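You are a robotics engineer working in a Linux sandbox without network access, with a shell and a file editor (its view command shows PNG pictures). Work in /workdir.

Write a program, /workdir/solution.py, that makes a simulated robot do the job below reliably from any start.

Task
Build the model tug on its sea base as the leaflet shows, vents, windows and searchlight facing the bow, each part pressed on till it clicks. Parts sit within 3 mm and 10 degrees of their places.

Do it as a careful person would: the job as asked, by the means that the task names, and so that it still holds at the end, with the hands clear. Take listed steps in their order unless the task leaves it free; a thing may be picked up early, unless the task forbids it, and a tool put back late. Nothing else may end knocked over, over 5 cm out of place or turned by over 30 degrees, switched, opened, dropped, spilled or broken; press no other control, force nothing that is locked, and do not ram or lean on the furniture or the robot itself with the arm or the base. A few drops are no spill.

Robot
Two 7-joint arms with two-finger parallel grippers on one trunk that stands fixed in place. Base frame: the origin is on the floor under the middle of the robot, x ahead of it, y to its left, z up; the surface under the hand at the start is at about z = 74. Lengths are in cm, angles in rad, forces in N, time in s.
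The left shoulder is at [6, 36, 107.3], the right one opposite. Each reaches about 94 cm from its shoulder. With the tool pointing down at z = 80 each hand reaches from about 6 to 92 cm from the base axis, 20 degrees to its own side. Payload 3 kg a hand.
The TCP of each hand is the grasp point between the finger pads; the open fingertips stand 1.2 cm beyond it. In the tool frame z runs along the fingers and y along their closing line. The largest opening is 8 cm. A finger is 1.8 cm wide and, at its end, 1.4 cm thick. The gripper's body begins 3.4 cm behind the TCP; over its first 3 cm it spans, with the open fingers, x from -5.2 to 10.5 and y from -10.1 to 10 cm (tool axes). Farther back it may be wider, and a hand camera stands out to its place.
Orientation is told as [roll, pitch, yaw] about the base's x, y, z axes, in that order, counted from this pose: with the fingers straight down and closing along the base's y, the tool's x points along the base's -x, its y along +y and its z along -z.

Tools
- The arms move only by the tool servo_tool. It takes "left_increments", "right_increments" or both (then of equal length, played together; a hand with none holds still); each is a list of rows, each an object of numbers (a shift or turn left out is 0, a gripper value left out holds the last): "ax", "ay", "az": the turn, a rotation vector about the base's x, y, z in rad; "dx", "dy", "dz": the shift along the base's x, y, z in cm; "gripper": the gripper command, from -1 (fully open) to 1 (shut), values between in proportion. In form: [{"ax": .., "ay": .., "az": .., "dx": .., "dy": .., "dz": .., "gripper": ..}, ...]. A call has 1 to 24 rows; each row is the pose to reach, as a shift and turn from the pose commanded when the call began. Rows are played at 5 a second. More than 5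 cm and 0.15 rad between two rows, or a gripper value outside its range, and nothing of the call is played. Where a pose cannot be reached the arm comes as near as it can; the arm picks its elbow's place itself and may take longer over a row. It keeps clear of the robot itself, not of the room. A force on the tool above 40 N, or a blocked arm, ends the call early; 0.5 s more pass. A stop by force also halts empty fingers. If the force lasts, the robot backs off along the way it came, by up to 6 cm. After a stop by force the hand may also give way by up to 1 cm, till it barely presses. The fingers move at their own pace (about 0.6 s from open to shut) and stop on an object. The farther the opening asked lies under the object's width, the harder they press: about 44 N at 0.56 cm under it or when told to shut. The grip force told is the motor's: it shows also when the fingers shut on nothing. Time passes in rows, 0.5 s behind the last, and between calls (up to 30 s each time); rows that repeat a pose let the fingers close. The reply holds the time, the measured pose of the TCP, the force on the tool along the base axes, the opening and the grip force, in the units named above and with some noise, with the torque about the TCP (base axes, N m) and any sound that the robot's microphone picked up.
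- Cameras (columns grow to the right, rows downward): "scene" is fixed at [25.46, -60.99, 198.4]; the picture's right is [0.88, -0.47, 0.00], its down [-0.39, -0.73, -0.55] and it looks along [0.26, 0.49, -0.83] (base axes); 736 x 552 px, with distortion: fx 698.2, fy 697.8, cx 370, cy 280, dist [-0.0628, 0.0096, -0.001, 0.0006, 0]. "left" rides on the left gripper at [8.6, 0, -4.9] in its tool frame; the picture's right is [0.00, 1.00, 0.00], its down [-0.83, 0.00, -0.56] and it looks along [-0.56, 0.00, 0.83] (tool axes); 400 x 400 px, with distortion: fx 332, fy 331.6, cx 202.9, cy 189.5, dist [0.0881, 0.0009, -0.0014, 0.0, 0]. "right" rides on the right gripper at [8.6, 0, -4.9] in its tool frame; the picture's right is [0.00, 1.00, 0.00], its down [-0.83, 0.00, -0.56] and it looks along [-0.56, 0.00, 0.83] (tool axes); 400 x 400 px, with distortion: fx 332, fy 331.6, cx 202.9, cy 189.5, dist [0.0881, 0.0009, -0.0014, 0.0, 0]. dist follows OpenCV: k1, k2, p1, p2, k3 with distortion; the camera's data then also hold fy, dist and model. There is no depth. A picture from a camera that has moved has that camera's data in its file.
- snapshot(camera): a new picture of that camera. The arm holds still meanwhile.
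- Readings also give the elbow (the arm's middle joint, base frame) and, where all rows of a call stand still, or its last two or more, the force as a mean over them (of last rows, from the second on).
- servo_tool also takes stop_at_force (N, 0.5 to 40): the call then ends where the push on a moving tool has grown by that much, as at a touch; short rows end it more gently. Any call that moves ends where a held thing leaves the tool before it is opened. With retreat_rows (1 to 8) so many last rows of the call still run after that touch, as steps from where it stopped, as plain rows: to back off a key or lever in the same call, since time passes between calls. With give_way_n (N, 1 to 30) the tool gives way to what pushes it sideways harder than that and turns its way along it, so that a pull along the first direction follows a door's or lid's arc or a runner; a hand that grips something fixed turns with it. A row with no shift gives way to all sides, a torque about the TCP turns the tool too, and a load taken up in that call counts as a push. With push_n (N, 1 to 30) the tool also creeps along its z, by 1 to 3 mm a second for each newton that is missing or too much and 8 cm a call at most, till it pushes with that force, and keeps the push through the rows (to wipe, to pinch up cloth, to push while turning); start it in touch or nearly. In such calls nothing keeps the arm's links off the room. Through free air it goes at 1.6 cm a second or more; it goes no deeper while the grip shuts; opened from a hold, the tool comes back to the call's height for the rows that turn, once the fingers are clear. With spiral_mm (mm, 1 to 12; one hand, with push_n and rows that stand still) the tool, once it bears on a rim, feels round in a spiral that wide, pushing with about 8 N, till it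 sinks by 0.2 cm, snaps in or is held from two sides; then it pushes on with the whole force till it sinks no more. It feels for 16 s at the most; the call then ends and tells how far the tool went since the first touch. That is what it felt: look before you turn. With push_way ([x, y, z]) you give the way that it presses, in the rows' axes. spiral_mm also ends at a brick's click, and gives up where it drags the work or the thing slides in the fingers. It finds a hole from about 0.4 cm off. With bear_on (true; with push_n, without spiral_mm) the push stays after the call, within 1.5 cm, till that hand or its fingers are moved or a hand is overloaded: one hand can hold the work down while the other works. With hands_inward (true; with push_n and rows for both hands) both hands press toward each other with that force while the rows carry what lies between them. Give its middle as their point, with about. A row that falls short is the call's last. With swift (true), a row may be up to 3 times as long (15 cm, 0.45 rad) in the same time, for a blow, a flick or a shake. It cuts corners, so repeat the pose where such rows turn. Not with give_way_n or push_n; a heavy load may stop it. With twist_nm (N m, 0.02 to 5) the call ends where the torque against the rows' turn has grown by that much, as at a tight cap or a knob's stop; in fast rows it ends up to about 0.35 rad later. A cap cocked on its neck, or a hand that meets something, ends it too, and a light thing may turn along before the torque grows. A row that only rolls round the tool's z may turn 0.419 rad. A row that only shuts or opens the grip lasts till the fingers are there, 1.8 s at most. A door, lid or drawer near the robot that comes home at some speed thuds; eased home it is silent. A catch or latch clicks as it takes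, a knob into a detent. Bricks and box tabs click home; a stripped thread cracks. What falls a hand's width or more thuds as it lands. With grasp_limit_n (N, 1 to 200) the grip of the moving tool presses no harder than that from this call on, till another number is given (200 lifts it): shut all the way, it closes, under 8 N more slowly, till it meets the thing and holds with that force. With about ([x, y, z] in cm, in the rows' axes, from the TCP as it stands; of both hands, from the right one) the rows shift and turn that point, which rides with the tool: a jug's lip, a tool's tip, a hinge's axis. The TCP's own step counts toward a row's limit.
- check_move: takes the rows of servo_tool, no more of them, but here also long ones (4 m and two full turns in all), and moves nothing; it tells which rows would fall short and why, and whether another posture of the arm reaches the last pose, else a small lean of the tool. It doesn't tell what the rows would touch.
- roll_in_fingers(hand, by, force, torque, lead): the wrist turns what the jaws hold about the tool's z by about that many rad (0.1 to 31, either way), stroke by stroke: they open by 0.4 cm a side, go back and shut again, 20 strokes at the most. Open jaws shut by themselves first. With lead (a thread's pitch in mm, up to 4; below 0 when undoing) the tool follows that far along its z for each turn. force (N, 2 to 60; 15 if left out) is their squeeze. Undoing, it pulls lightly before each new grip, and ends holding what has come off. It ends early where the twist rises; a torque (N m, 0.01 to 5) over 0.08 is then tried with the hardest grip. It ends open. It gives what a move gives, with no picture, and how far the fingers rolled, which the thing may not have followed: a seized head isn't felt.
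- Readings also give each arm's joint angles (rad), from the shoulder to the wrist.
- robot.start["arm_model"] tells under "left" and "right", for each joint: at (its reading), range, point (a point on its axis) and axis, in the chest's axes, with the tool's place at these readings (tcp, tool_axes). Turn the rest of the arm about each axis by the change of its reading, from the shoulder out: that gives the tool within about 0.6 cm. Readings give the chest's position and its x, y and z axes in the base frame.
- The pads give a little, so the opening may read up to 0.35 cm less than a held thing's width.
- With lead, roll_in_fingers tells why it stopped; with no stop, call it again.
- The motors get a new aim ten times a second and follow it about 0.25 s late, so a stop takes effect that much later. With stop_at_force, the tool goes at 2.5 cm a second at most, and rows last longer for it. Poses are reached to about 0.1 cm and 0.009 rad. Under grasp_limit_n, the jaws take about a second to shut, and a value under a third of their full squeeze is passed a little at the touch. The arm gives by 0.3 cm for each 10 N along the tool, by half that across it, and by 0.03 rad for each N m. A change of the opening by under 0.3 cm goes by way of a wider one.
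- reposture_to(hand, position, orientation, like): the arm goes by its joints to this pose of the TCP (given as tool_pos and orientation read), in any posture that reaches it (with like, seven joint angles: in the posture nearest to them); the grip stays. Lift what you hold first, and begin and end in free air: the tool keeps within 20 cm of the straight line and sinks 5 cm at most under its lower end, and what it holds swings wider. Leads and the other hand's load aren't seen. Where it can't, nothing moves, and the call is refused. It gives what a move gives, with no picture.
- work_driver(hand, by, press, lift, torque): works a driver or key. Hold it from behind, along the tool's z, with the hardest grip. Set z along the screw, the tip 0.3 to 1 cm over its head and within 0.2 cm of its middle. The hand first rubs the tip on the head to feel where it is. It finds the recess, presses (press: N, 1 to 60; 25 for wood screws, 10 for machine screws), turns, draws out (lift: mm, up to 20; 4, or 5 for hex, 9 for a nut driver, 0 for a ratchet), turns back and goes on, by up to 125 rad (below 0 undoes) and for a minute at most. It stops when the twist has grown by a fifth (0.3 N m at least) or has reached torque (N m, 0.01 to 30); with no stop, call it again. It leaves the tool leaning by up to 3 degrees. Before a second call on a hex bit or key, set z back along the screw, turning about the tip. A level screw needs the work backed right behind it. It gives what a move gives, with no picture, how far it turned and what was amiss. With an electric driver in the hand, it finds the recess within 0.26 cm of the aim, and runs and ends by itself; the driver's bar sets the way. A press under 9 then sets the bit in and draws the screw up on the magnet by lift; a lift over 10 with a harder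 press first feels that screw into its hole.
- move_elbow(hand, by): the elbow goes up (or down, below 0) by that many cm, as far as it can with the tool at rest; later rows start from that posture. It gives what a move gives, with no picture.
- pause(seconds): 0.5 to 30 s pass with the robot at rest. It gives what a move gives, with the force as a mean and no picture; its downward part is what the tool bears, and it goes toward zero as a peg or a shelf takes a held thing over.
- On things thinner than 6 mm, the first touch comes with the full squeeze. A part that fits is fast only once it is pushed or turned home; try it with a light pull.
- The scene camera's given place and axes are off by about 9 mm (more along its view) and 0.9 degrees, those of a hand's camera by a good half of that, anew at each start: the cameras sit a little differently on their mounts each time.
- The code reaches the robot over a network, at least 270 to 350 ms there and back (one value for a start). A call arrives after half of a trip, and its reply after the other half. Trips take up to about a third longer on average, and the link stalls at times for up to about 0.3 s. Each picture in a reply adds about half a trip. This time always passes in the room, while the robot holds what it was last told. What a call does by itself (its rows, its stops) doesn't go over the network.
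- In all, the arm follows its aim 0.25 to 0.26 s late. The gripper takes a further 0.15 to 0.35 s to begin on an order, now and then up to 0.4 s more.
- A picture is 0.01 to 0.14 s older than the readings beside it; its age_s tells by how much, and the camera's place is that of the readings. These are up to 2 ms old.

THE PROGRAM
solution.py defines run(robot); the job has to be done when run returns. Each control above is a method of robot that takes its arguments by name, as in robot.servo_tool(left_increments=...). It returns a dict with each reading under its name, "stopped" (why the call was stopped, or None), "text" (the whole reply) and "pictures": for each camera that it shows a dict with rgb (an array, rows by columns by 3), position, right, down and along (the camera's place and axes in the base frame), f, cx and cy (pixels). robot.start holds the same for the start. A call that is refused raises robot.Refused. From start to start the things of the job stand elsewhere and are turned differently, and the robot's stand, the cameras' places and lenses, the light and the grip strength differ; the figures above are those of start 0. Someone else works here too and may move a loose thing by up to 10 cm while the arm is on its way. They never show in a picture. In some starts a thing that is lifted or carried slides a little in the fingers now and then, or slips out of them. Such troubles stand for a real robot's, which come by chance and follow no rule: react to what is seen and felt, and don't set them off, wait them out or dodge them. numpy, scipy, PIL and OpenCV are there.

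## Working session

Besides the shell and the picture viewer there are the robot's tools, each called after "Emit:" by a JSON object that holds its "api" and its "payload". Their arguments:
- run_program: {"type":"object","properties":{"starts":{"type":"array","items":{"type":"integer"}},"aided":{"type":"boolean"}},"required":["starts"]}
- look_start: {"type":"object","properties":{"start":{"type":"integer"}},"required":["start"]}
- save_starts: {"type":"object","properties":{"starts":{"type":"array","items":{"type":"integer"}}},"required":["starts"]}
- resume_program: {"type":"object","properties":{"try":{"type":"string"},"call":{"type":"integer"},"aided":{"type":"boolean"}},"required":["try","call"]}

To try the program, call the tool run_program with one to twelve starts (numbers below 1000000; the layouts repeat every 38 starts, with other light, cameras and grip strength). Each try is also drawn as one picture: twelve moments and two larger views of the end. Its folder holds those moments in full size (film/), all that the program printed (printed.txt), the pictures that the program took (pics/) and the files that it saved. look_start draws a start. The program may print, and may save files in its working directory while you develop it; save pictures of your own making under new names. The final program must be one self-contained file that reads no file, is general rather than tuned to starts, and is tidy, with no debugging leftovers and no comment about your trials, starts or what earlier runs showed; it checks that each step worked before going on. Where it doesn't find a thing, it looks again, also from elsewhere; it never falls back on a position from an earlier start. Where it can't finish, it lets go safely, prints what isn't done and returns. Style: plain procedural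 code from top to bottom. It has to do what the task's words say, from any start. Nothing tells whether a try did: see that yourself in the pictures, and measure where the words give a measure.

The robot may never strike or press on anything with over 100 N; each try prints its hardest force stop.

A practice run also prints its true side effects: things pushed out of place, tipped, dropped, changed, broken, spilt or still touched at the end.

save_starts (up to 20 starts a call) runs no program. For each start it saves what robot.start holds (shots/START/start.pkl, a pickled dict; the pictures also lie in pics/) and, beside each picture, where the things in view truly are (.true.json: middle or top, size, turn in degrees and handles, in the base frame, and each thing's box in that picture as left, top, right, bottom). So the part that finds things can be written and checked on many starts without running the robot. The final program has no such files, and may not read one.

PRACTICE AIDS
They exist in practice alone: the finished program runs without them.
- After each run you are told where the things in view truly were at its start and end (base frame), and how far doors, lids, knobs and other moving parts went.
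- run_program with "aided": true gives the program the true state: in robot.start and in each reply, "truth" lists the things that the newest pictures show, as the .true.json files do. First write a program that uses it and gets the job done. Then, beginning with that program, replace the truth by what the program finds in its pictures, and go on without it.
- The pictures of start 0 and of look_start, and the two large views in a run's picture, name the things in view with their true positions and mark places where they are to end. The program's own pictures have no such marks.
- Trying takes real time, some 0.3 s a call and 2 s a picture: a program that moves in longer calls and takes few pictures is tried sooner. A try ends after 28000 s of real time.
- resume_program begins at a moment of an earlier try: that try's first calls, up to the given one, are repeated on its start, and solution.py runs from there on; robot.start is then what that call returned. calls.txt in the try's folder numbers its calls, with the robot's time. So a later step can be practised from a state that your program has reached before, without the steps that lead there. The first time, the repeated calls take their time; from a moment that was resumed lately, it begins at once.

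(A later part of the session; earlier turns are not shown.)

```bash
cd /workdir && cat src/c_arm.py && cat src/b_parts.py && cat dev/t54.py && cat dev/off.py
```

```text
# ---------------------------------------------------------------- the arms

HANDS = ("left", "right")
SIDE = {"left": 1, "right": -1}
OTHER = {"left": "right", "right": "left"}
ARM_LENGTH, WRIST_BACK, WRIST_OFFSET = 71.9, 20.7, 8.8
# The forearm's end as boxes round the wrist, with x toward the shoulder and z along the tool.
FOREARM_BOXES = np.array([[(0, -13, -5), (12, 13, 5)], [(0, -7, -5.5), (14.5, 7, 5.5)]])
ROW_SHIFT, ROW_TURN = 4.5, 0.135

rig = {}     # the robot, its last readings, the hand cameras' mounts and the sounds heard


def tool_at(position, yaw, lean=(0, 0, 0)):
    """A tool pose: fingers down, turned by yaw, then leant by a turn about the room's axes."""
    return pose_of(position, turn(lean) @ turn(UP * yaw) @ TOOL_DOWN)


def tool_pose(hand):
    return rig["pose"][hand]


def opening(hand):
    return rig["reading"][f"{hand}_gripper_width"]


def note(reply):
    """Keeps a reply's readings and sounds."""
    rig["reading"].update({key: value for key, value in reply.items() if key.startswith(HANDS)})
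    for hand in HANDS:
        rotation = Rotation.from_euler("xyz", rig["reading"][f"{hand}_orientation"]).as_matrix()
        rig["pose"][hand] = pose_of(rig["reading"][f"{hand}_tool_pos"], rotation @ TOOL_DOWN)
    for line in reply["text"].splitlines():
        if line.startswith("heard"):
            rig["heard"] += [word.strip(",.") for word in line.split()[1:]]
    return reply


def shoulder(hand):
    return np.add(rig["start"]["chest position"], rig["start"]["arm_model"][hand]["point"][1])


def wrist_window(hand, position):
    """The middle and half width of the tool yaws that the last joint allows at a place."""
    arm = rig["start"]["arm_model"][hand]
    way = position - shoulder(hand)
    low, high = arm["range"][6]
    return np.arctan2(way[1], way[0]) + np.sign(arm["axis"][6][2]) * (low + high) / 2, (high - low) / 2


def coordinates(hand, pose):
    """A tool pose as position, yaw (counted the way that the wrist has to turn) and lean."""
    rotation = pose[:3, :3] @ TOOL_DOWN
    middle, _ = wrist_window(hand, pose[:3, 3])
    yaw = np.arctan2(rotation[1, 0] - rotation[0, 1], rotation[0, 0] + rotation[1, 1])
    return np.r_[pose[:3, 3], middle + wrap(yaw - middle), turn_vector(rotation @ turn(-UP * yaw))]


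def reach_to_spare(hand, pose):
    """How far (cm) a tool pose lies inside the arm's reach; a wrist near its stop counts as well."""
    along = pose[:3, 2]
    way = pose[:3, 3] - WRIST_BACK * along - shoulder(hand)
    stretch = np.hypot(way @ along, np.linalg.norm(way - (way @ along) * along) - WRIST_OFFSET)
    middle, half = wrist_window(hand, pose[:3, 3])
    return min(ARM_LENGTH - stretch, 10 * (half - 0.25 - abs(coordinates(hand, pose)[3] - middle)),
               SIDE[hand] * pose[1, 3] + 26)


def path_through(hand, poses, pace=1.0):
    """The poses of the rows that lead through the given ones, gently at both ends."""
    points = np.array([coordinates(hand, pose) for pose in poses])
    steps = np.diff(points, axis=0)
    lengths = np.maximum(np.linalg.norm(steps[:, :3], axis=1) / ROW_SHIFT,
                         (np.abs(steps[:, 3]) + np.linalg.norm(steps[:, 4:], axis=1)) / ROW_TURN)
    marks = np.r_[0, np.cumsum(lengths + 1e-6)]
    speeds = np.r_[0.5, np.ones(max(0, int(np.ceil(marks[-1] / pace - 1.15)))), 0.5, 0.15]
    places = np.cumsum(speeds) / speeds.sum() * marks[-1]
    rows = np.array([np.interp(places, marks, column) for column in points.T]).T
    return [tool_at(row[:3], row[3], row[4:]) for row in rows]


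def rows_from(origin, poses, width=None):
    names = ("dx", "dy", "dz", "ax", "ay", "az")
    grip = {} if width is None else {"gripper": float(np.clip(1 - width / 4, -1, 1))}
    return [dict(zip(names, map(float, np.r_[pose[:3, 3] - origin[:3, 3],
                                             turn_vector(pose[:3, :3] @ origin[:3, :3].T)])), **grip) for pose in poses]


def servo(hand, rows, **options):
    return note(rig["robot"].servo_tool(**{f"{hand}_increments": rows}, **options))


def move(hand, *poses, width=None, pace=1.0, **options):
    """Moves the tool through the poses and lets it settle. Tells whether it got there."""
    origin = tool_pose(hand)
    path = path_through(hand, [origin, *poses], pace) + [poses[-1]] * 2
    for done in range(0, len(path), 24):
        stretch = path[done:done + 24]
        if servo(hand, rows_from(origin, stretch, width), **options)["stopped"]:
            return False
        origin = stretch[-1]
    return np.linalg.norm(tool_pose(hand)[:3, 3] - origin[:3, 3]) < 1


def set_opening(hand, width, **options):
    servo(hand, rows_from(np.eye(4), [np.eye(4)] * 2, width), **options)


def hand_boxes(width):
    """The fingers, the gripper's body, its camera and the wrist, as (low, high) corners in the tool frame."""
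    fingers = [((-x, side * width / 2, z0), (x, side * (width / 2 + thick), z1)) for side in (-1, 1)
               for x, thick, z0, z1 in ((0.9, 1.45, -0.3, 1.2), (1.0, 2.0, -1.6, -0.3), (1.05, 2.7, -3.4, -1.6))]
    body = [((-2.0, -10.2, -6), (2.0, 10.2, -3.4)), ((-3.2, -10.4, -12), (3.2, 10.4, -6)),
            ((-5.4, -2.2, -9), (0, 2.2, -4.45)), ((0, -0.8, -9), (8, 0.8, -6.2)),
            ((6.6, -1.8, -8), (10.5, 1.8, -3.4)), ((-6, -6, -28), (6, 6, -10))]
    return np.sort(np.array(fingers + body, float), axis=1)


# ---------------------------------------------------------------- the kit
# A part's origin is the middle of its underside and its x points to the bow. Colours are multiples of the table's.

WHITE, GREY, BLACK = (2.0, 1.9, 1.7), (1.6, 1.52, 1.38), (0.35, 0.35, 0.35)
BRASS, WOOD, DARK_WOOD = (1.8, 1.48, 0.82), (1.1, 0.72, 0.5), (0.45, 0.37, 0.33)
RED, YELLOW, GREEN = (1.6, 0.55, 0.48), (2.0, 1.52, 0.5), (0.42, 0.72, 0.5)
PINE, GLASS, SEA = (1.3, 0.92, 0.6), (1.5, 1.65, 1.65), (0.7, 1.15, 1.25)
UNKNOWN = (np.nan, np.nan, np.nan)

SEA_OUTLINE = [(-15.86, 3.7), (-15.42, 5.15), (-14.3, 6.19), (-12.94, 6.65), (11.08, 6.65), (12.73, 6.36),
               (14.63, 5.09), (15.61, 3.26), (15.84, 1.67)]
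HULL_OUTLINE = [(-12.95, 0), (-12.5, 0.8), (-11.7, 1.45), (-10, 2.1), (-8, 2.5), (-5, 2.72), (0, 2.78), (3, 2.7),
                (5.5, 2.5), (8, 2.03), (10.5, 1.17), (12.95, 0)]
BOAT_OUTLINE = [(-1.73, 0), (-1.2, 0.47), (-0.6, 0.75), (0, 0.8), (0.6, 0.75), (1.2, 0.47), (1.73, 0)]

SOLIDS = {
    "base": [(loft(SEA_OUTLINE, [(0, 1.038, 1.086), (1.73, 1.038, 1.086)]), DARK_WOOD),
             (loft(SEA_OUTLINE, [(1.73, 1, 1), (2.4, 1, 1)]), SEA),
             (block(-3.5, 3.5, -7.3, -7, 0.34, 1.5), BRASS),
             (peg(-5, 1.2, 2.4, 4.0, 1.38, 0.9), GREY), (peg(5.5, 1.2, 2.4, 1.16, 1.38, 0.9), GREY),
             (peg(9.2, -4.3, 2.4, 0.78, 0.78, 0.7), GREY)],
    "hull": [(loft(HULL_OUTLINE, [(0, 0.95, 0.92), (0.74, 0.962, 0.94)]), (0.75, 0.32, 0.28)),
             (loft(HULL_OUTLINE, [(0.74, 0.962, 0.94), (2.5, 0.992, 0.987)]), GREEN),
             (loft(HULL_OUTLINE, [(2.5, 0.992, 0.987), (2.9, 0.998, 0.997)]), GREY),
             (loft(HULL_OUTLINE, [(2.9, 0.998, 0.997), (3.0, 1, 1)]), GREEN),
             (loft(HULL_OUTLINE, [(2.9, 0.97, 0.9), (3.01, 0.97, 0.9)]), (1.15, 0.95, 0.72)),
             (peg(-9.8, 0, 3, 0.84, 1.26, 0.5), GREY), (peg(-3.5, 0, 3, 2.85, 1.25, 0.7), GREY),
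             (peg(4.2, 0, 3, 1.03, 1.25, 0.7), GREY), (peg(9.1, 0, 3, 0.62, 0.62, 0.9), GREY)],
    "deckhouse": [(block(-6.85, 6.85, -1.77, 1.77, 0, 2.2), WHITE), (block(4, 5, -1.79, 1.79, 0.12, 1.86), WOOD),
                  *[(lathe([(-1.79, 0.33), (1.79, 0.33)], 1, (x, 0, 1.25), 10), BLACK) for x in (-5.2, -3, -0.8, 1.4)],
                  (peg(-5.1, 0, 2.2, 1.18, 0.43, 0.55), GREY), (peg(1, 0, 2.2, 0.89, 0.89, 0.87), GREY),
                  *[(peg(-2.2, y, 2.2, 0.39, 0.39, 0.68), GREY) for y in (-1.05, 1.05)],
                  (peg(4.7, 0, 2.2, 1.37, 0.98, 0.57), GREY)],
    "vent": [(lathe([(0, 0.69), (0.18, 0.69)]), WHITE), (lathe([(0.18, 0.56), (3.09, 0.56)]), WHITE),
             (lathe([(-0.66, 0.19), (-0.4, 0.55), (0, 0.71), (0.66, 0.75)], 0, (0, 0, 3.09)), WHITE),
             (lathe([(0.56, 0.63), (0.68, 0.63)], 0, (0, 0, 3.09)), RED)],
    "lifeboat": [(loft(BOAT_OUTLINE, [(0, 0.82, 0.86), (1.29, 1, 1)]), (1.9, 1.0, 0.5)),
                 *[(block(x - 0.07, x + 0.07, -0.75, 0.75, 1.25, 1.33), WHITE) for x in (-0.6, 0.6)]],
    "smokestack": [(lathe([(0, 1.24), (0.3, 1.24)]), YELLOW), (lathe([(0.3, 1.1), (4.6, 1.1)]), YELLOW),
                   (lathe([(3.58, 1.12), (4.09, 1.12)]), RED), (lathe([(4.6, 1.13), (5.83, 1.13)]), BLACK)],
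    "wheelhouse": [(block(-1.57, 1.57, -1.67, 1.67, 0, 2.6), WOOD),
                   (block(0.1, 1.3, -1.69, 1.69, 1.29, 2.3), GLASS),
                   *[(block(1.4, 1.59, y - 0.4, y + 0.4, 1.29, 2.3), GLASS) for y in (-1.05, 0, 1.05)],
                   (peg(0, 0, 2.6, 1.18, 0.77, 0.52), GREY)],
    "roof": [(block(-1.9, 1.9, -1.96, 1.96, 0, 0.92), (1.18, 1.18, 1.14)),
             (lathe([(0.92, 0.15), (1.76, 0.15)], 2, (0.8, 0, 0), 8), BRASS),
             (lathe([(0.31, 0.49), (1.28, 0.49)], 0, (0, 0, 1.76)), BRASS),
             (lathe([(1.28, 0.38), (1.33, 0.38)], 0, (0, 0, 1.76)), WHITE)],
    "mast": [(block(-0.73, 0.73, -0.73, 0.73, 0, 1.73), PINE), (lathe([(1.73, 0.36), (9.19, 0.23)], sides=12), PINE),
             (lathe([(9.19, 0.29), (9.7, 0.29)], sides=12), BRASS),
             (lathe([(-1.71, 0.155), (1.71, 0.155)], 1, (0, 0, 7.38), 8), PINE)],
    "winch": [(block(-0.99, 0.99, -1.28, 1.28, 0, 0.74), BLACK),
              *[(block(-0.78, 0.78, y * 1.07, y * 1.29, 0.74, 2.05), BLACK) for y in (-1, 1)],
              (lathe([(-1.07, 0.59), (1.07, 0.59)], 1, (0, 0, 1.42)), BRASS)],
    "buoy": [(lathe([(0, 1.15), (1.2, 1.15)]), RED), (lathe([(1.2, 0.8), (3.19, 0.27)]), RED),
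             (lathe([(3.19, 0.39), (3.77, 0.39)], sides=12), WHITE)],
    "leaflet": [(block(0, 21, -21.8, 21.8, 0, 4), (0.7, 0.5, 0.36)),
                (np.array([(x, y, z) for x, z in ((0.5, 4.4), (0.6, 4), (19.7, 4), (19.7, 30.6)) for y in (-21, 21)]),
                 GREY)],
}
MODELS = {kind: make_model(solids) for kind, solids in SOLIDS.items()}

# The leaflet's steps: the part's name, its kind and its seat in the sea base's frame.
STEPS = [("hull", "hull", (0, 1.2, 2.4)),
         ("deckhouse", "deckhouse", (0, 1.2, 5.4)),
         ("port vent", "vent", (-2.2, 2.25, 7.6)),
         ("starboard vent", "vent", (-2.2, 0.15, 7.6)),
         ("lifeboat", "lifeboat", (-5.1, 1.2, 7.6)),
         ("smokestack", "smokestack", (1, 1.2, 7.6)),
         ("wheelhouse", "wheelhouse", (5, 1.2, 7.6)),
         ("roof", "roof", (5, 1.2, 10.2)),
         ("mast", "mast", (9.1, 1.2, 5.4)),
         ("winch", "winch", (-9.8, 1.2, 5.4)),
         ("buoy", "buoy", (9.2, -4.3, 2.4))]
# How many turns of a part fit its peg alike. The round ones have a square socket underneath.
SYMMETRY = {"lifeboat": 2, "mast": 2, "winch": 2, "smokestack": 4, "buoy": 4}
ROUND = ("smokestack", "buoy")
LONG = ("hull", "deckhouse")
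SLENDER = ("vent", "smokestack", "mast")  # these line up with the pads, so the closing line has to be level
# The quarter turns after which a part looks nearly the same.
LOOKALIKES = {"hull": (0, 2), "deckhouse": (0, 2), "vent": (0, 1, 2, 3), "wheelhouse": (0, 1, 2, 3),
              "roof": (0, 1, 2, 3), "mast": (0, 1), "winch": (0, 1)}
# Ways to hold a standing part: the fingers' closing line (degrees from the bow), the TCP's x and z, the part's width
# there, and how much less the grip is liked.
ALL_ROUND = range(0, 180, 15)
GRIPS = {"hull": [(90, 0, 2.3, 5.6, 0), (90, 2.5, 2.3, 5.5, 1), (90, -3, 2.3, 5.5, 1)],
         "deckhouse": [(90, x, 1.6, 3.55, 0.4 * abs(x)) for x in (0, -2, 2, -4, 4)],
         "vent": [(angle, 0, 2.05, 1.2, 1.5 * (angle % 90 > 0)) for angle in ALL_ROUND],
         "lifeboat": [(90, 0, 1.45, 1.55, 0), (0, 0, 1.45, 3.4, 2)],
         "smokestack": [(angle, 0, 5.1, 2.25, 0) for angle in ALL_ROUND],
         "wheelhouse": [(90, 0, 2.0, 3.35, 0), (0, 0, 2.0, 3.15, 1)],
         "roof": [(90, 0, 1.35, 3.92, 0), (0, 0, 1.35, 3.8, 1)],
         "mast": [(0, 0, 7.9, 0.5, 0), *[(angle, 0, 9.0, 0.5, 2) for angle in range(0, 180, 30)]],
         "winch": [(90, 0, 1.6, 2.57, 0), (0, 0, 1.5, 1.9, 1.5)],
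         "buoy": [(angle, 0, 1.35, 2.3, 0) for angle in ALL_ROUND]}
# Where fingertips can press on a seated part: x, z and the fingers' opening.
TOUCHES = {"hull": [(0.8, 3, 0), (-12.1, 3, 0), (-5.6, 3, 4.1)],
           "deckhouse": [(-0.7, 2.2, 0), (-5.1, 2.2, 2.2), (-5.8, 2.2, 2.2)],
           "vent": [(0.1, 3.8, 0), (-0.3, 3.8, 0)], "lifeboat": [(0, 1.33, 0)], "smokestack": [(0, 5.83, 0)],
           "wheelhouse": [(0, 3.12, 0)], "roof": [(0, 0.92, 1.8)], "mast": [(0, 9.7, 0)], "winch": [(0, 2.05, 0)],
           "buoy": [(0, 3.77, 0)]}
# With its roof on, the wheelhouse is pinched from both sides instead.
PINCH = [(0, 0.5, 5.0)]
# Where a part that has fallen over is held (x and z), and how tall the peg under each part is.
LYING_GRIPS = {"hull": (0, 1.5), "deckhouse": (-0.6, 1.1), "vent": (0, 3.1), "lifeboat": (0, 0.7),
               "smokestack": (0, 4.3), "wheelhouse": (0, 1.8), "roof": (0, 0.5), "mast": (0, 4.6),
               "winch": (0, 1.3), "buoy": (0, 0.8)}
PEG_HEIGHTS = {"hull": 0.9, "deckhouse": 0.7, "vent": 0.68, "lifeboat": 0.55, "smokestack": 0.87, "wheelhouse": 0.57,
               "roof": 0.52, "mast": 0.9, "winch": 0.5, "buoy": 0.7}
# Small joints click under a light push; a harder one levers the joints below them open.
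PUSH = {"hull": 10, "deckhouse": 6, "roof": 2}
LIGHT_PUSH = 3
CARRIERS = ("hull", "deckhouse", "wheelhouse")


def stances_of(kind):
    """The poses in which a part can rest on a table, the standing one first."""
    model, count = MODELS[kind], 24 if kind in ROUND else SYMMETRY.get(kind, 1)
    if "stances" not in model:
        model["stances"] = [np.eye(4)]
        for rotation in Rotation.random(200, random_state=0).as_matrix():
            rotation = tipped_to_rest(model, rotation)
            ups = np.array([turn(UP * 2 * np.pi * k / count) @ rotation[2] for k in range(count)])
            if max((ups @ stance[2, :3]).max() for stance in model["stances"]) < np.cos(0.5):
                model["stances"].append(set_down(model, rotation))
    return model["stances"]
exec(open('/workdir/dev/off.py').read())
p='runs/042_start45/log.pkl'; log,_=load(p); restore(p,87); job['seat']=STEPS[5][2]
part=[q for q in job['loose'] if q['kind']=='smokestack'][0]
part['pose']=upright(91.3,-30.1,75.2,np.radians(161.1))@pose_of(rotation=turn((np.radians(91.1),0,0))); print(part['pose'][:3,2])
pts=obstacles(part); model=MODELS['smokestack']
t=time.time(); g=best_grip(part,part['pose'],grips_for('smokestack',part['pose']),pts); print(g and (g['cost'],g['width'],coordinates('right',part['pose']@g['grip'])),time.time()-t)
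ways=drag_ways(part,pts); print(len(ways),ways[:3]); print(plan_drag(part,pts))
place=carry(part['pose'],model['balance'])+1.15*UP
for yaw in (-9,6,21,36,51,141,156,171):
    print(yaw,' | '.join(f"{reach_to_spare('right',tool):.1f} {awkwardness('right',shifted(tool,0.3*UP),0,near(pts,place)):.1f}" for pitch in (0.4,0.55,0.65,0.75) for tool in [pose_of(place,tool_turn(np.radians(yaw),pitch*(1 if yaw>90 else -1)))@pose_of((0.8*(1 if yaw>90 else -1),0,-1.2))]))
import pickle,sys,glob,time,os
import numpy as np
np.set_printoptions(precision=3,suppress=True,linewidth=170)
sys.path.insert(0,'/workdir/dev')
from sheet import sheet
for f in sorted(glob.glob('/workdir/src/*.py')): exec(compile(open(f).read(),f,'exec'))
KIND={'model sea base':'base','model hull':'hull','deckhouse':'deckhouse','wheelhouse':'wheelhouse','wheelhouse roof':'roof','cowl vent':'vent','model smokestack':'smokestack','lifeboat':'lifeboat','model winch':'winch','model mast':'mast','model buoy':'buoy'}
def load(path):
    D=pickle.load(open(path,'rb'))
    rig.update(start=D['start'],mount=D['mount'],trim=D.get('trim') or {h:np.eye(4) for h in HANDS},reading=dict(D['start']),heard=[],table={},pose={})
    T={}
    for v in D['log']:
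        for t in v.get('truth') or []:
            if t['name'] in KIND and not any(k==KIND[t['name']] and np.hypot(*(p[:2,3]-t['centre'][:2]))<1 for k,p in T.values()):
                T[len(T)]=(KIND[t['name']],upright(*t['centre'][:2],74,np.radians(t['yaw'])))
    return D['log'],list(T.values())
def flip(im): return np.ascontiguousarray(im[::-1,::-1])
def overlay(v,scene,w=None,at=None,sc=2,others=()):
    im=cv2.resize(np.clip(v['rgb']*1.2,0,255).astype(np.uint8),None,fx=sc,fy=sc,interpolation=cv2.INTER_CUBIC)
    for m,p in scene:
        px=visible_edges(m,p,v,others,2)[1]
        for u in ((px+0.5)*sc-0.5).round().astype(int): im[u[1],u[0]]=(0,255,0)
    if w:
        c=(project(v,at)*sc).clip(w*sc,(400-w)*sc).astype(int); im=im[c[1]-w*sc:c[1]+w*sc,c[0]-w*sc:c[0]+w*sc]
    return flip(im)

def restore(path,n):
    """Sets job/rig to the state at view n of a log."""
    D=pickle.load(open(path,'rb')); st=D['log'][n]['state']
    job.update(base=st['base'],leaflet=st['leaflet'],loose=[dict(p,views=[],failed=p.get('failed',[])) for p in st['loose']],others=D['others'],bare=D['bare'],foreign=D.get('foreign'),tightest=4,hand=D['log'][n]['hand'],seat=STEPS[0][2])
    set_built(st.get('parts',[]))

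_LOGS={}
def case(c):
    """Restores a collected search: (part, views, others)."""
    if c['path'] not in _LOGS: _LOGS.clear(); _LOGS[c['path']]=load(c['path'])[0]; [read_table(v) for v in _LOGS[c['path']][:12]]
    log=_LOGS[c['path']]; restore(c['path'],c['ns'][0])
    part=[p for p in job['loose'] if p['kind']==c['kind'] and p['pose'] is None][0]; part.setdefault("pressed",False); job["seat"]=steps_left()[0][2]
    return part,[read_table(log[n]) for n in c['ns']],scene_without(part)
def P(kind,c,p): return f"{c:.2f}{carry(p,MODELS[kind]['middle']).round(1)}t{np.degrees(tilt_of(p)):.0f}".replace('  ',' ').replace('[ ','[')
```

```bash
cd /workdir && cat src/a_head.py && grep -n "TABLE_FRONT\|^GRID" src/*.py && cat dev/edge.py && cat dev/tail.py
```

```text
"""Builds the model steam tug on its sea base, in the leaflet's order."""
from itertools import product
from operator import itemgetter

import cv2
import numpy as np
from scipy.spatial import ConvexHull, cKDTree
from scipy.spatial.transform import Rotation

# Lengths are in cm, angles in rad, forces in N. A pose is a 4 x 4 matrix.
TABLE_Z = 74.0
UP = np.array([0.0, 0.0, 1.0])
TOOL_DOWN = np.diag([-1.0, 1.0, -1.0])
first, second = itemgetter(0), itemgetter(1)


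# ---------------------------------------------------------------- poses

def pose_of(position=(0, 0, 0), rotation=np.eye(3)):
    pose = np.eye(4)
    pose[:3, :3], pose[:3, 3] = rotation, position
    return pose


def turn(vector):
    return cv2.Rodrigues(np.asarray(vector, float))[0]


def turn_vector(rotation):
    return Rotation.from_matrix(rotation[:3, :3]).as_rotvec()


def upright(x, y, z, yaw):
    return pose_of((x, y, z), turn(UP * yaw))


def yaw_of(pose):
    return np.arctan2(pose[1, 0], pose[0, 0])


def tilt_of(pose):
    return np.arccos(np.clip(pose[2, 2], -1, 1))


def wrap(angle):
    return (angle + np.pi) % (2 * np.pi) - np.pi


def inverse(pose):
    return pose_of(-pose[:3, :3].T @ pose[:3, 3], pose[:3, :3].T)


def carry(pose, points):
    return np.asarray(points) @ pose[:3, :3].T + pose[:3, 3]


def shifted(pose, shift):
    return pose_of(pose[:3, 3] + shift, pose[:3, :3])


def unit(vectors):
    return vectors / (np.linalg.norm(vectors, axis=-1, keepdims=True) + 1e-12)


# ---------------------------------------------------------------- shapes

def block(x0, x1, y0, y1, z0, z1):
    return np.array([(x, y, z) for x in (x0, x1) for y in (y0, y1) for z in (z0, z1)], float)


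def lathe(profile, axis=2, centre=(0, 0, 0), sides=20):
    """A round body from (place along the axis, radius) pairs."""
    angles = (np.arange(sides) + 0.5) * 2 * np.pi / sides
    rings = [np.c_[r * np.cos(angles), r * np.sin(angles), np.full(sides, h)] for h, r in profile]
    return np.roll(np.vstack(rings), axis + 1, axis=1) + centre


def loft(outline, levels):
    """A body from half an outline and (height, length scale, width scale) levels."""
    ring = np.vstack([outline, np.array(outline) * (1, -1)])
    return np.vstack([np.c_[ring * (sx, sy), np.full(len(ring), z)] for z, sx, sy in levels])


def peg(x, y, z, length, width, height, bevel=0.13, slope=0.25):
    body = block(-length / 2, length / 2, -width / 2, width / 2, 0, height - slope)
    top = block(bevel - length / 2, length / 2 - bevel, bevel - width / 2, width / 2 - bevel, height, height)
    return np.vstack([body, top[::2]]) + (x, y, z)


def make_model(solids):
    """Faces and edges of a thing made of convex solids, each given as (corner points, colour)."""
    planes, starts, colours, edges, corners, volumes = [], [], [], [], [], []
    for points, colour in solids:
        hull = ConvexHull(points)
        alike = np.abs(hull.equations[:, None] - hull.equations[None]).max(2) < 1e-4
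        kept, face = np.unique(alike.argmax(1), return_inverse=True)
        face = face + len(planes)
        for i, neighbours in enumerate(hull.neighbors):
            for k, j in enumerate(neighbours):
                if face[i] < face[j]:
                    edges.append([*(np.delete(hull.simplices[i], k) + len(corners)), face[i], face[j]])
        starts.append(len(planes))
        planes.extend(hull.equations[kept])
        colours.extend([colour] * len(kept))
        corners.extend(points)
        volumes.append(hull.volume)
    corners = np.array(corners)
    low, high = corners.min(0), corners.max(0)
    return dict(planes=np.array(planes), first=np.array(starts), last=np.r_[starts[1:], len(planes)],
                colours=np.array(colours, float), edges=np.array(edges), corners=corners,
                bounds=np.array([[p.min(0), p.max(0)] for p, _ in solids]),
                balance=np.average([p.mean(0) for p, _ in solids], axis=0, weights=volumes),
                middle=(low + high) / 2, radius=np.linalg.norm(high - low) / 2, low=low, high=high)


TIPPINGS = [np.array([np.eye(3)] + [turn(step * turn(UP * k * np.pi / 45)[:, 0]) for k in range(90)])
            for step in (0.08, 0.02, 0.003)]


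def set_down(model, rotation):
    """The pose in which a thing so turned touches z = 0, with its weight over the origin."""
    return pose_of((*-rotation[:2] @ model["balance"], -(model["corners"] @ rotation[2]).min()), rotation)


def tipped_to_rest(model, rotation):
    """How a thing ends up turned when it is set down so turned: it tips while its weight can sink."""
    arms = model["corners"] - model["balance"]
    for tippings in TIPPINGS:
        while best := (tippings[:, 2] @ rotation @ arms.T).min(1).round(6).argmax():
            rotation = tippings[best] @ rotation
    return rotation


def cast(model, pose, origin, rays):
    """How far each ray runs till it meets the model, and the face that it meets (-1: none)."""
    start, way = carry(inverse(pose), origin), rays @ pose[:3, :3]
    way = np.where(np.abs(way) < 1e-9, 1e-9, way)
    depth, face = np.full(len(rays), np.inf), np.full(len(rays), -1)
    offset = model["middle"] - start
    near = np.flatnonzero(offset @ offset - (way @ offset) ** 2 < model["radius"] ** 2)
    if len(near) == 0:
        return depth, face
    crossings = (model["bounds"] - start).transpose(1, 2, 0)[..., None] / way[near].T.copy()[:, None]
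    in_box = np.minimum(*crossings).max(0) <= np.maximum(*crossings).min(0)
    for k in np.flatnonzero(in_box.any(1)):
        chosen = near[in_box[k]]
        planes = model["planes"][model["first"][k]:model["last"][k]]
        slope = planes[:, :3] @ way[chosen].T
        slope[np.abs(slope) < 1e-9] = 1e-9
        reach = -(planes[:, :3] @ start + planes[:, 3])[:, None] / slope
        entries = np.where(slope < 0, reach, -np.inf)
        enter, leave = entries.max(0), np.where(slope > 0, reach, np.inf).min(0)
        hit = (enter < leave) & (enter > 0) & (enter < depth[chosen])
        depth[chosen[hit]] = enter[hit]
        face[chosen[hit]] = entries[:, hit].argmax(0) + model["first"][k]
    return depth, face


def in_sight(model, pose, eye, points):
    """Which of some points the model does not hide from an eye."""
    ways = np.reshape(points, (-1, 3)) - eye
    return cast(model, pose, eye, unit(ways))[0] > np.linalg.norm(ways, axis=1)
src/f_room.py:33:TABLE_FRONT = 40  # nearer than this the robot's own shade and body get into the pictures
src/f_room.py:34:GRID = np.moveaxis(np.mgrid[34:104:CELL, -58:58:CELL], 0, -1)
src/f_room.py:256:    taken = carve(views, at_height(GRID, TABLE_Z + 0.6))[0] & (GRID[..., 0] > TABLE_FRONT)
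src/g_plan.py:222:        if min(rooms) > min(1.0, present - 0.2) and end[0, 3] > TABLE_FRONT + 4:
src/h_job.py:126:        found = search_fallen(kind, views, others, region, job["foreign"] & (GRID[..., 0] > TABLE_FRONT + 3), hints)

_STARTS = {0: [56.31, 23.66], 1: [40.89, 3.63], 2: [50.89, 24.23], 3: [63.32, 18.48], 4: [52.92, 15.99], 5: [56.8, 30.42], 6: [53.19, 17.43], 7: [57.03, 25.14], 8: [65.14, 23.65], 9: [44.36, 32.68], 10: [54.42, 26.15], 11: [47.37, 24.63], 12: [45.83, 27.65], 13: [66.3, 22.2], 14: [52.96, 35.31], 15: [52.75, 26.39], 16: [52.11, 32.63], 17: [54.99, 21.77], 18: [47.57, 25.97], 19: [57.31, 27.59]}
def _start_no():
    return next((s for s in _STARTS if np.abs(np.subtract(_STARTS[s], rig["start"]["left_tool_pos"][:2])).sum() < 0.05), None)
_EDGE = {0: {"deckhouse": (3.0, 1)}, 1: {"deckhouse": (-3.0, 2)}, 2: {"deckhouse": (6.2, 0)}, 4: {"hull": (6.3, 5), "deckhouse": (2.0, 2)}, 6: {"hull": (-8.8, 6), "deckhouse": (3.4, 0)}, 9: {"hull": (7.0, 8), "deckhouse": (-8.6, 0)}}
_press_on = press_on
def press_on(hand, part, place):
    drop = _EDGE.get(_start_no(), {}).pop(part["kind"], None)
    if drop is None: return _press_on(hand, part, place)
    tool = shifted(job["base"] @ shifted(place, (0, drop[0], 0)), (HOVER + drop[1]) * UP) @ inverse(part["held"])
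    park(OTHER[hand]); travel(hand, tool); set_opening(hand, part["width"] + 1); set_opening(hand, part["width"] + 1); set_opening(hand, 0)
    _say("DEV SLIP", part["kind"], drop); return False


# ================================================================ development only
import pickle as _pk, time as _time, traceback as _tb, sys as _sys
np.set_printoptions(precision=2, suppress=True, linewidth=200)
_LOG, _TXT, _DEPTH, _TRUTH, _N = [], [], [0], {}, [0]
_KIND = {'model sea base': 'base', 'model hull': 'hull', 'deckhouse': 'deckhouse', 'wheelhouse': 'wheelhouse', 'wheelhouse roof': 'roof', 'cowl vent': 'vent', 'model smokestack': 'smokestack', 'lifeboat': 'lifeboat', 'model winch': 'winch', 'model mast': 'mast', 'model buoy': 'buoy'}
def _say(*a): _TXT.append(f"{_N[0]:3d} {_T[0]:5.0f} " + " " * _DEPTH[0] + " ".join(str(x) for x in a))
_T = [0.0]
def _p(pose): return "None" if pose is None else f"{pose[:3, 3]} y{np.degrees(yaw_of(pose)):.1f} t{np.degrees(tilt_of(pose)):.1f}"
def _tool(h, pose): c = coordinates(h, pose); return f"{c[:3]} y{np.degrees(c[3]):.0f} l{np.degrees(c[4:6]).round(0)}"
def _true(kind, pose):
    ts = [t for t in _TRUTH.get("now") or [] if _KIND.get(t["name"]) == kind]
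    if not ts or pose is None: return ""
    m = carry(pose, MODELS[kind]["middle"]); t = min(ts, key=lambda t: np.linalg.norm(m - t["centre"])); n = SYMMETRY.get(kind, 1)
    return f"| err {m - t['centre']} y{np.degrees(wrap(n * (yaw_of(pose) - np.radians(t['yaw']))) / n):.1f} tilt {t['tilt']}"
class _Robot:
    def __init__(s, r): s.r = r; s.start = r.start; s.Refused = r.Refused
    def __getattr__(s, name):
        def call(**kw):
            _N[0] += 1
            if _T[0] > _LIMIT: raise TimeoutError("dev limit")
            out = getattr(s.r, name)(**kw)
            _T[0] = out.get("time_s", _T[0])
            if name == "snapshot":
                _TRUTH["now"] = out.get("truth")
                if "heard" in out["text"]: _say("  > snapshot", out["text"][:200])
            if name != "snapshot":
                extra = [l[:150] for l in out["text"].split("\n") if not l.startswith(("left", "right", "time", "chest", "stops so"))]
                h = "left" if "left_increments" in kw or kw.get("hand") == "left" else "right"
                opts = {k: v for k, v in kw.items() if "increments" not in k and k not in ("push_way", "give_way_n", "like", "position", "orientation")}
                extra = [l for l in extra if not l.startswith("hardest")]
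                if extra or out.get("stopped"):
                    _say("  >", name[:5], h[0], opts, out.get(h + "_tool_pos"), "F", out.get(h + "_wrist_force"), "w", out.get(h + "_gripper_width"), out.get("stopped") or "", extra)
            return out
        return call
def _state():
    return dict(base=job.get("base"), leaflet=job.get("leaflet"), built=len(STEPS) - len(job["loose"]), parts=list(job["built"]),
                loose=[{k: v for k, v in p.items() if k != "views"} for p in job["loose"]])
_take = take_view
def take_view(hand):
    v = _take(hand); f = _sys._getframe(2); tag = []
    while f and len(tag) < 3:
        if f.f_code.co_name not in ("look", "wrapped", "look_from", "<listcomp>"): tag.append(f.f_code.co_name)
        f = f.f_back
    _LOG.append(dict(v, tag=" ".join(tag[:1]), call=_N[0], truth=_TRUTH.get("now"), state=_state(), q=rig["reading"][hand + "_joint angles"])); v["n"] = len(_LOG) - 1
    return v
def _wrap(name, before=None, after=None):
    if name not in globals(): return
    fn = globals()[name]
    def wrapped(*a, **k):
        if before: _say(name, before(*a, **k))
        _DEPTH[0] += 1
        try: out = fn(*a, **k)
        finally: _DEPTH[0] -= 1
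        if after:
            text = after(out, *a, **k)
            if text is not None: _say(name, "->", text)
        return out
    globals()[name] = wrapped
_SH = [0, 0]
_wrap("fit_pose", after=lambda o, *a, **k: _SH.__setitem__(0, round(o[1], 2)))
_wrap("settle", after=lambda o, *a, **k: _SH.__setitem__(1, round(o[0], 2)))
_wrap("plan_showing", after=lambda o, h, *a: o and f"{_tool(h, o[0])} / {_tool(OTHER[h], o[1])}" or "None")
_wrap("dropped_onto_peg", after=lambda o, *a: o or None)
_wrap("search", after=lambda o, part, *a, **k: f"{part['kind']} " + " ".join(f"{c:.2f}{p[:3, 3].round(0)}t{np.degrees(tilt_of(p)):.0f}" for c, p in o[:3]))
_wrap("calibrate", after=lambda o, v: f"{_p(o)} {[(rig['trim'][h][:3, 3], turn_vector(rig['trim'][h]) * 100) for h in HANDS]}")
_wrap("find_leaflet", after=lambda o, *a: _p(o))
_wrap("fit_part", before=lambda kind, *a: f"=========== {kind}", after=lambda o, *a: o)
_wrap("seek", before=lambda part: part["kind"], after=lambda o, part: f"{_p(part['pose'])} {_true(part['kind'], part['pose'])}")
_wrap("grasp", before=lambda part, o, *a: f"{_p(part['pose'])} {o['hand']} cost {o['cost']:.1f} w{o['width']:.2f} {_tool(o['hand'], part['pose'] @ o['grip'])}", after=lambda r, part, o, *a: None if r else f"False w{opening(o['hand'])}")
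_wrap("plan_drag", after=lambda o, part, *a: o and f"{o[0]} {_tool(o[0], o[1])} way {o[2]}" or "None")
_wrap("calibrate_closely", after=lambda o, v: f"{_SH[0]} {_p(job['base'])} {_true('base', job['base'])} {[(rig['trim'][h][:3, 3], turn_vector(rig['trim'][h]) * 100) for h in HANDS]}")
_wrap("touch", after=lambda o, kind, *a: f"{kind} {o if o is None else round(o, 2)} open {open_joints()}")
_wrap("find_boat", after=lambda o, *a: f"{o} {_SH[0]} {_p(job['base'])}")
_wrap("line_up", after=lambda o, h, part: None if o and part["kind"] not in LONG else f"{o} share {_SH[0]}")
_wrap("plan_rest", after=lambda o, *a: _p(o))
_wrap("recheck", after=lambda o, part, v: f"{o} #{v['n']} share {_SH[0]} cert {_SH[1]} {_p(part['pose'])} {_true(part['kind'], part['pose'])}")
_wrap("fit_pose", after=lambda o, *a, **k: _SH.append(round(o[1], 2)))
_wrap("refit_held", after=lambda o, part, v, d: f"#{v['n']} share {_SH[-3:] if d is SLIDING else _SH[0]} w{opening(v['hand'])} {part['held'][:3, 3]} {_true(part['kind'], v['tool'] @ part['held'])}")
_wrap("refit_boat", after=lambda o, vs, *a: f"{o} #{[v['n'] for v in vs]} share {_SH[0]} {_p(job['base'])} {_true('base', job['base'])}")
_wrap("socket_yaw", after=lambda o, part, v, pose: f"#{v['n']} {o if o is None else np.degrees(o).round(1)}")
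_wrap("travel", after=lambda o, h, g, *a, **k: None if o else f"FAILED {h} {_tool(h, g)} at {_tool(h, tool_pose(h))}")
_wrap("move", after=lambda o, h, *g, **k: None if o else f"short {h} {_tool(h, g[-1])} at {_tool(h, tool_pose(h))} q {np.array(rig['reading'][h + '_joint angles'])}")
_wrap("press_on", before=lambda h, part, place: "to " + _tool(h, job["base"] @ place @ inverse(part["held"])), after=lambda o, *a: o)
_wrap("put_down", before=lambda h, part: part["kind"])
_wrap("best_release", after=lambda o, *a: f"cost {o[0]:.1f} lean {np.degrees(tilt_of(o[1][:3, :3] @ TOOL_DOWN)):.0f} fall {o[2]:.1f} lands {np.degrees(tilt_of(o[3])):.0f}" if _sys._getframe(2).f_code.co_name == "put_down" else None)
_wrap("push_down", after=lambda o, h, f: f"{f} z{tool_pose(h)[2, 3]:.2f} {tool_pose(h)[:2, 3]} F{rig['reading'][h + '_wrist_force']} open {open_joints()}")
for _name in globals().get("_EXTRA", ()): _wrap(_name, after=lambda o, *a, **k: o)
# dev slips: the fingers are opened once, at a random row, while a part is carried
_lift, _SLIP = pick_up, {}
def pick_up(part, plan):
    rng = _SLIP.setdefault("rng", np.random.default_rng(int(rig["start"]["left_tool_pos"][0] * 100 + rig["start"]["right_tool_pos"][0] * 1e4) + _DROPS.get("seed", 0)))
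    _SLIP["rows"] = None
    if not part.get("_tried") and rng.random() < _DROPS.get(part["kind"], _DROPS.get("p", 0)):
        _SLIP["rows"] = int(rng.integers(2, 75 if part["kind"] in ROUND else 30))
    part["_tried"] = True
    return _lift(part, plan)
_servo = servo
def servo(hand, rows, **options):
    part = load_of(hand) if "loose" in job else None
    if part and _SLIP.get("rows") is not None and not options.get("push_n") and len(rows) > 2:
        moving = len(rows) - 2
        if _SLIP["rows"] <= moving or "stop_at_force" in options:
            k = max(1, min(_SLIP["rows"], moving)); _SLIP["rows"] = None
            g = float(np.clip(1 - (part["width"] + 1.0) / 4, -1, 1))
            rows = [dict(r, gripper=g) if n >= k - 2 else r for n, r in enumerate(rows[:k + 1])]
            _servo(hand, rows + rows[-1:] * 2); out = dict(_servo(hand, [dict(gripper=1.0)] * 2), stopped="dev slip")
            _say("DEV SLIP", part["kind"], _tool(hand, tool_pose(hand)), "on base", carry(inverse(job["base"]), tool_pose(hand)[:3, 3]), "w", opening(hand)); return out
        _SLIP["rows"] -= moving
    return _servo(hand, rows, **options)
if _DROPS.get("skip"):
    def build():
        skipped = []
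        for _ in range(22):
            left = [s for s in steps_left() if s not in skipped]
            if not left: break
            _, kind, job["seat"] = left[0]; still_open = max(0, open_joints())
            if not fit_part(kind):
                print("FAILED", kind)
                if kind in CARRIERS: return
                skipped.append(left[0]); job["loose"].remove(max((p for p in job["loose"] if p["kind"] == kind), key=lambda p: p["last"] is not None)); continue
            close_joints(still_open)
        close_joints(0)
_run = run
def run(robot):
    try: _run(_Robot(robot))
    except Exception: _say(_tb.format_exc()); print("CRASH")
    finally:
        open("trace.txt", "w").write("\n".join(_TXT) + "\n")
        _pk.dump(dict(log=_LOG, start={k: v for k, v in robot.start.items()}, mount=rig["mount"], trim=rig["trim"], others=job.get("others"), bare=job.get("bare"), foreign=job.get("foreign")), open("log.pkl", "wb"))
        print("heard", rig["heard"].count("snap"), "snap", rig["heard"].count("pop"), "pop")
```

```bash
cd /workdir && ls runs | tail -50 | tr '\n' ' '; ls runs/042_start45; cat dev/sum.sh; cat dev/slips.py
```

```text
037_start5 037_start8 038_start0 038_start11 038_start12 038_start16 038_start17 038_start18 038_start2 038_start3 038_start5 038_start7 038_start8 039_start20 039_start21 039_start22 039_start23 039_start24 039_start25 039_start26 039_start27 039_start39 039_start42 039_start44 039_start47 040_start0 040_start1 040_start10 040_start11 040_start13 040_start19 040_start2 040_start3 040_start4 040_start5 040_start6 040_start9 041_start0 042_start0 042_start2 042_start4 042_start41 042_start43 042_start45 042_start46 042_start48 042_start6 042_start61 042_start62 042_start9 calls.txt
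film
film.png
log.pkl
pics
printed.txt
solution.py
trace.txt
#!/bin/bash
# sum.sh RUN: one line per part: time, grasps, pushes, touches, put-downs, seeks, pops
for d in runs/$1_start*; do echo "## $d $(tail -2 $d/printed.txt | tr '\n' ' ' | cut -c1-120)"; awk '
/=========== /{if(k)out(); k=$NF; t0=$2; g=p=to=pd=s=po=f=0} {t=$2>0?$2+0:t}
/ grasp \[/{g++} /push_down ->/{p++} /touch ->/{to++} / put_down /{pd++} / seek [a-z]/{s++} /heard:.*pop/{po++} /FAILED|short|above 40|blocked/{f++}
function out(){printf "%s %ds g%d p%d", substr(k,1,5), t-t0, g, p; if(to)printf " t%d",to; if(pd)printf " D%d",pd; if(s)printf " S%d",s; if(po)printf " POP%d",po; if(f)printf " F%d",f; printf " | "}
END{out(); print ""}' <(grep -v "^ *File\|^    [a-z]\|Error" $d/trace.txt); done
import re,glob
out=[]
for f in sorted(glob.glob('runs/0[2-9][0-9]_start*/trace.txt')):
    L=open(f).read().split('\n'); k=None; t0=0
    for i,l in enumerate(L):
        if '===========' in l: k=l.split()[-1]
        if 'recheck -> True' in l: t0=int(l.split()[1]); c0=int(l.split()[0])
        if '> servo' in l and 'held thing left' in l and 'DEV' not in ''.join(L[i:i+3]):
            out.append(f"{f[5:8]}:{f[14:16].strip('/')} {k[:5]} {int(l.split()[1])-t0}s/{int(l.split()[0])-c0}c z{float(re.search(r'\} \[[^,]*,[^,]*, ([0-9.]*)',l).group(1)):.0f}")
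print(' | '.join(out))
```

View /workdir/runs/042_start45/film.png

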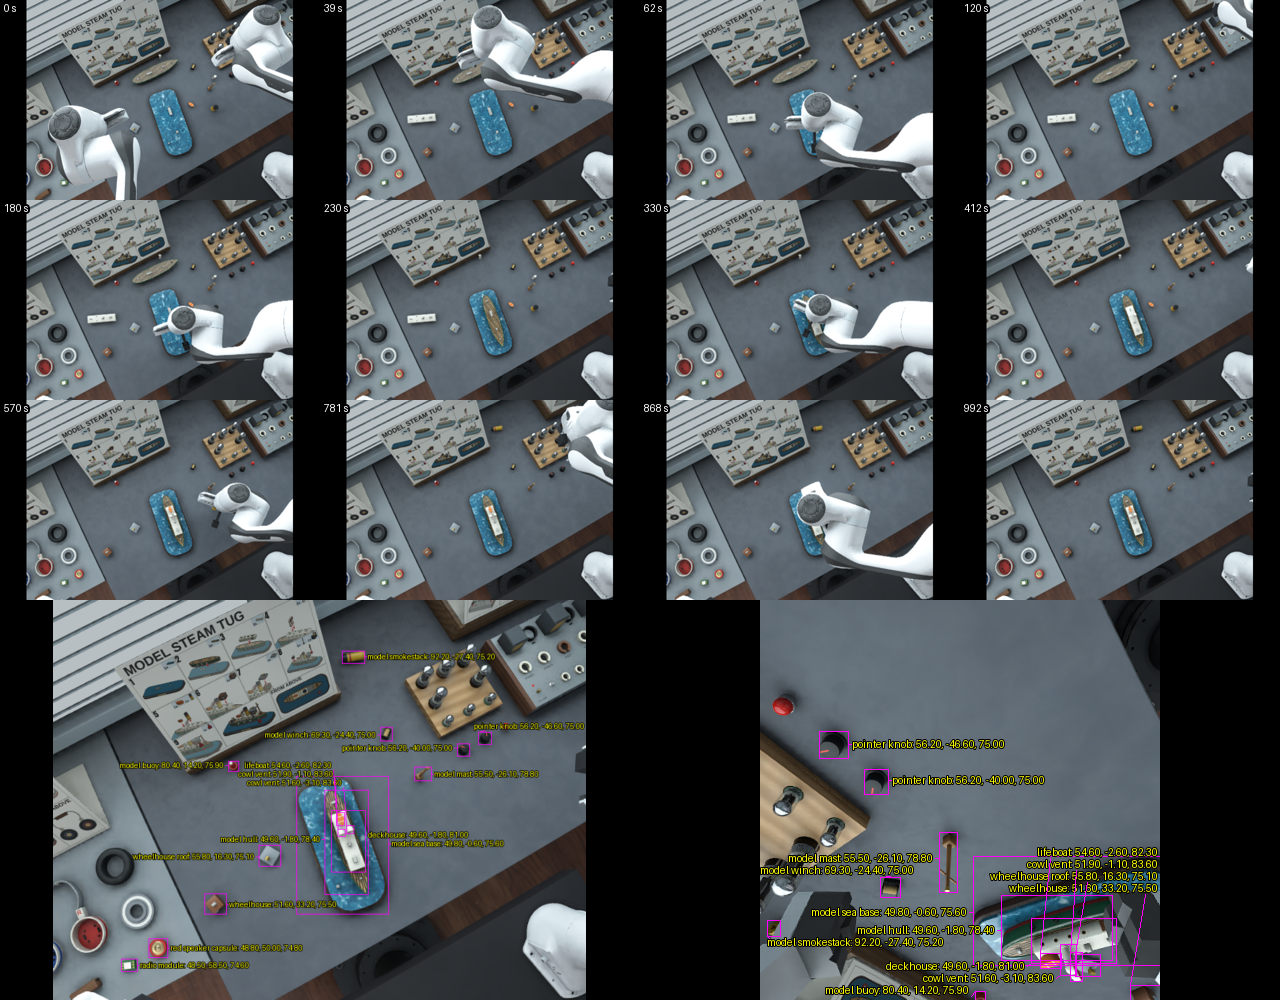

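```bash
cd /workdir && python3 dev/slips.py; dev/sum.sh 039 | cut -c1-330
```

```text
035:14 deckh 12s/5c z79 | 035:3 buoy 34s/12c z104 | 037:16 buoy 51s/15c z102 | 037:18 hull 17s/6c z90 | 037:18 hull 14s/5c z80 | 037:19 smoke 19s/8c z102 | 037:19 smoke 37s/13c z102 | 037:8 hull 15s/6c z85 | 038:16 hull 12s/5c z80 | 038:16 roof 11s/5c z78 | 038:16 buoy 33s/8c z78 | 038:18 deckh 12s/5c z79 | 038:18 lifeb 10s/5c z78 | 038:18 lifeb 18s/6c z86 | 038:2 smoke 53s/9c z85 | 038:5 hull 12s/5c z79 | 038:8 smoke 14s/6c z90 | 038:8 smoke 10s/4c z79 | 038:8 smoke 17s/6c z83 | 039:23 deckh 16s/7c z85 | 039:24 hull 16s/7c z88 | 039:24 wheel 12s/5c z79 | 039:44 hull 13s/5c z79 | 039:44 buoy 16s/7c z87 | 040:13 wheel 191s/77c z87 | 042:43 hull 11s/5c z79 | 042:43 vent 15s/7c z92 | 042:45 smoke 16s/7c z91 | 042:46 wheel 15s/7c z93 | 042:46 winch 14s/7c z90 | 042:48 mast 16s/7c z98 | 042:62 winch 15s/7c z87
## runs/039_start20 heard 11 snap 0 pop 
hull 166s g1 p2 S1 | deckh 51s g1 p1 | vent 42s g1 p1 | vent 48s g1 p1 | lifeb 39s g1 p1 | smoke 94s g1 p1 | wheel 49s g1 p1 | roof 53s g1 p1 t1 | mast 52s g1 p1 | winch 162s g1 p13 | buoy 93s g1 p1 | 
## runs/039_start21 heard 12 snap 1 pop 
hull 55s g1 p1 | deckh 173s g3 p2 D1 S1 | vent 43s g1 p1 | vent 49s g1 p1 | lifeb 79s g1 p4 | smoke 85s g1 p1 | wheel 53s g1 p1 | roof 77s g1 p1 t1 POP1 F2 | mast 43s g1 p1 | winch 61s g1 p3 | buoy 85s g1 p2 | 
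## runs/039_start22 heard 11 snap 0 pop 
hull 135s g1 p2 S1 | deckh 49s g1 p1 | vent 43s g1 p1 | vent 62s g1 p3 | lifeb 37s g1 p1 | smoke 106s g1 p3 | wheel 43s g1 p1 | roof 65s g1 p1 t1 | mast 76s g1 p3 | winch 47s g1 p1 | buoy 77s g1 p1 | 
## runs/039_start23 CRASH heard 3 snap 0 pop 
hull 82s g1 p1 | deckh 1623s g18 p2 D16 S18 F5 | vent 87s g1 p5 | vent 24s g1 p0 | 
## runs/039_start24 Not done: a joint has not clicked. heard 11 snap 2 pop 
hull 218s g2 p1 S1 F2 | deckh 63s g1 p1 | vent 68s g1 p3 | vent 102s g2 p4 D1 | lifeb 46s g1 p1 | smoke 118s g1 p3 | wheel 136s g2 p1 S1 F1 | roof 53s g1 p1 t1 | mast 387s g1 p21 t18 POP1 F2 | winch 41s g1 p1 | buoy 570s g2 p26 t22 D1 POP1 F2 | 
## runs/039_start25 heard 13 snap 2 pop 
hull 199s g3 p2 D1 S1 | deckh 51s g1 p1 | vent 48s g1 p1 | vent 43s g1 p1 | lifeb 44s g1 p1 | smoke 91s g1 p1 | wheel 79s g1 p3 t2 POP1 | roof 126s g2 p3 t2 D1 POP1 | mast 40s g1 p1 | winch 46s g1 p1 | buoy 88s g1 p1 | 
## runs/039_start26 heard 11 snap 0 pop 
hull 47s g1 p1 | deckh 62s g1 p1 | vent 42s g1 p1 | vent 43s g1 p1 | lifeb 40s g1 p1 | smoke 133s g2 p2 D1 | wheel 52s g1 p1 | roof 52s g1 p1 t1 | mast 53s g1 p1 | winch 42s g1 p1 | buoy 90s g1 p1 | 
## runs/039_start27 heard 12 snap 1 pop 
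hull 61s g1 p1 | deckh 43s g1 p1 | vent 45s g1 p1 | vent 44s g1 p1 | lifeb 39s g1 p1 | smoke 88s g1 p1 | wheel 85s g1 p3 t2 POP1 | roof 98s g2 p2 t1 D1 | mast 55s g1 p1 | winch 63s g1 p3 t1 | buoy 87s g1 p1 | 
## runs/039_start39 heard 14 snap 3 pop 
hull 56s g1 p1 | deckh 82s g1 p3 t2 POP1 | vent 54s g1 p1 | vent 46s g1 p1 | lifeb 56s g1 p2 | smoke 91s g1 p1 | wheel 78s g1 p3 t2 POP1 | roof 124s g2 p3 t2 D1 POP1 F1 | mast 45s g1 p1 | winch 40s g1 p1 | buoy 88s g1 p1 | 
## runs/039_start42 heard 11 snap 0 pop 
hull 43s g1 p1 | deckh 53s g1 p1 | vent 46s g1 p1 | vent 39s g1 p1 | lifeb 101s g2 p2 S1 | smoke 105s g1 p3 | wheel 44s g1 p1 | roof 64s g1 p1 t1 | mast 55s g1 p1 | winch 97s g1 p6 t1 | buoy 79s g1 p1 | 
## runs/039_start44 heard 12 snap 1 pop 
hull 267s g3 p1 S2 F1 | deckh 49s g1 p1 | vent 53s g1 p2 | vent 99s g2 p2 D1 | lifeb 41s g1 p1 | smoke 92s g1 p1 | wheel 46s g1 p1 | roof 83s g1 p2 t2 POP1 | mast 49s g1 p1 | winch 59s g1 p3 | buoy 329s g4 p2 D2 S3 F2 | 
## runs/039_start47 heard 11 snap 0 pop 
hull 55s g1 p1 | deckh 39s g1 p1 | vent 42s g1 p1 | vent 49s g1 p1 | lifeb 44s g1 p1 | smoke 105s g1 p1 | wheel 106s g2 p2 D1 | roof 57s g1 p1 t1 F1 | mast 47s g1 p1 | winch 75s g1 p4 t1 | buoy 76s g1 p1 | 
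```

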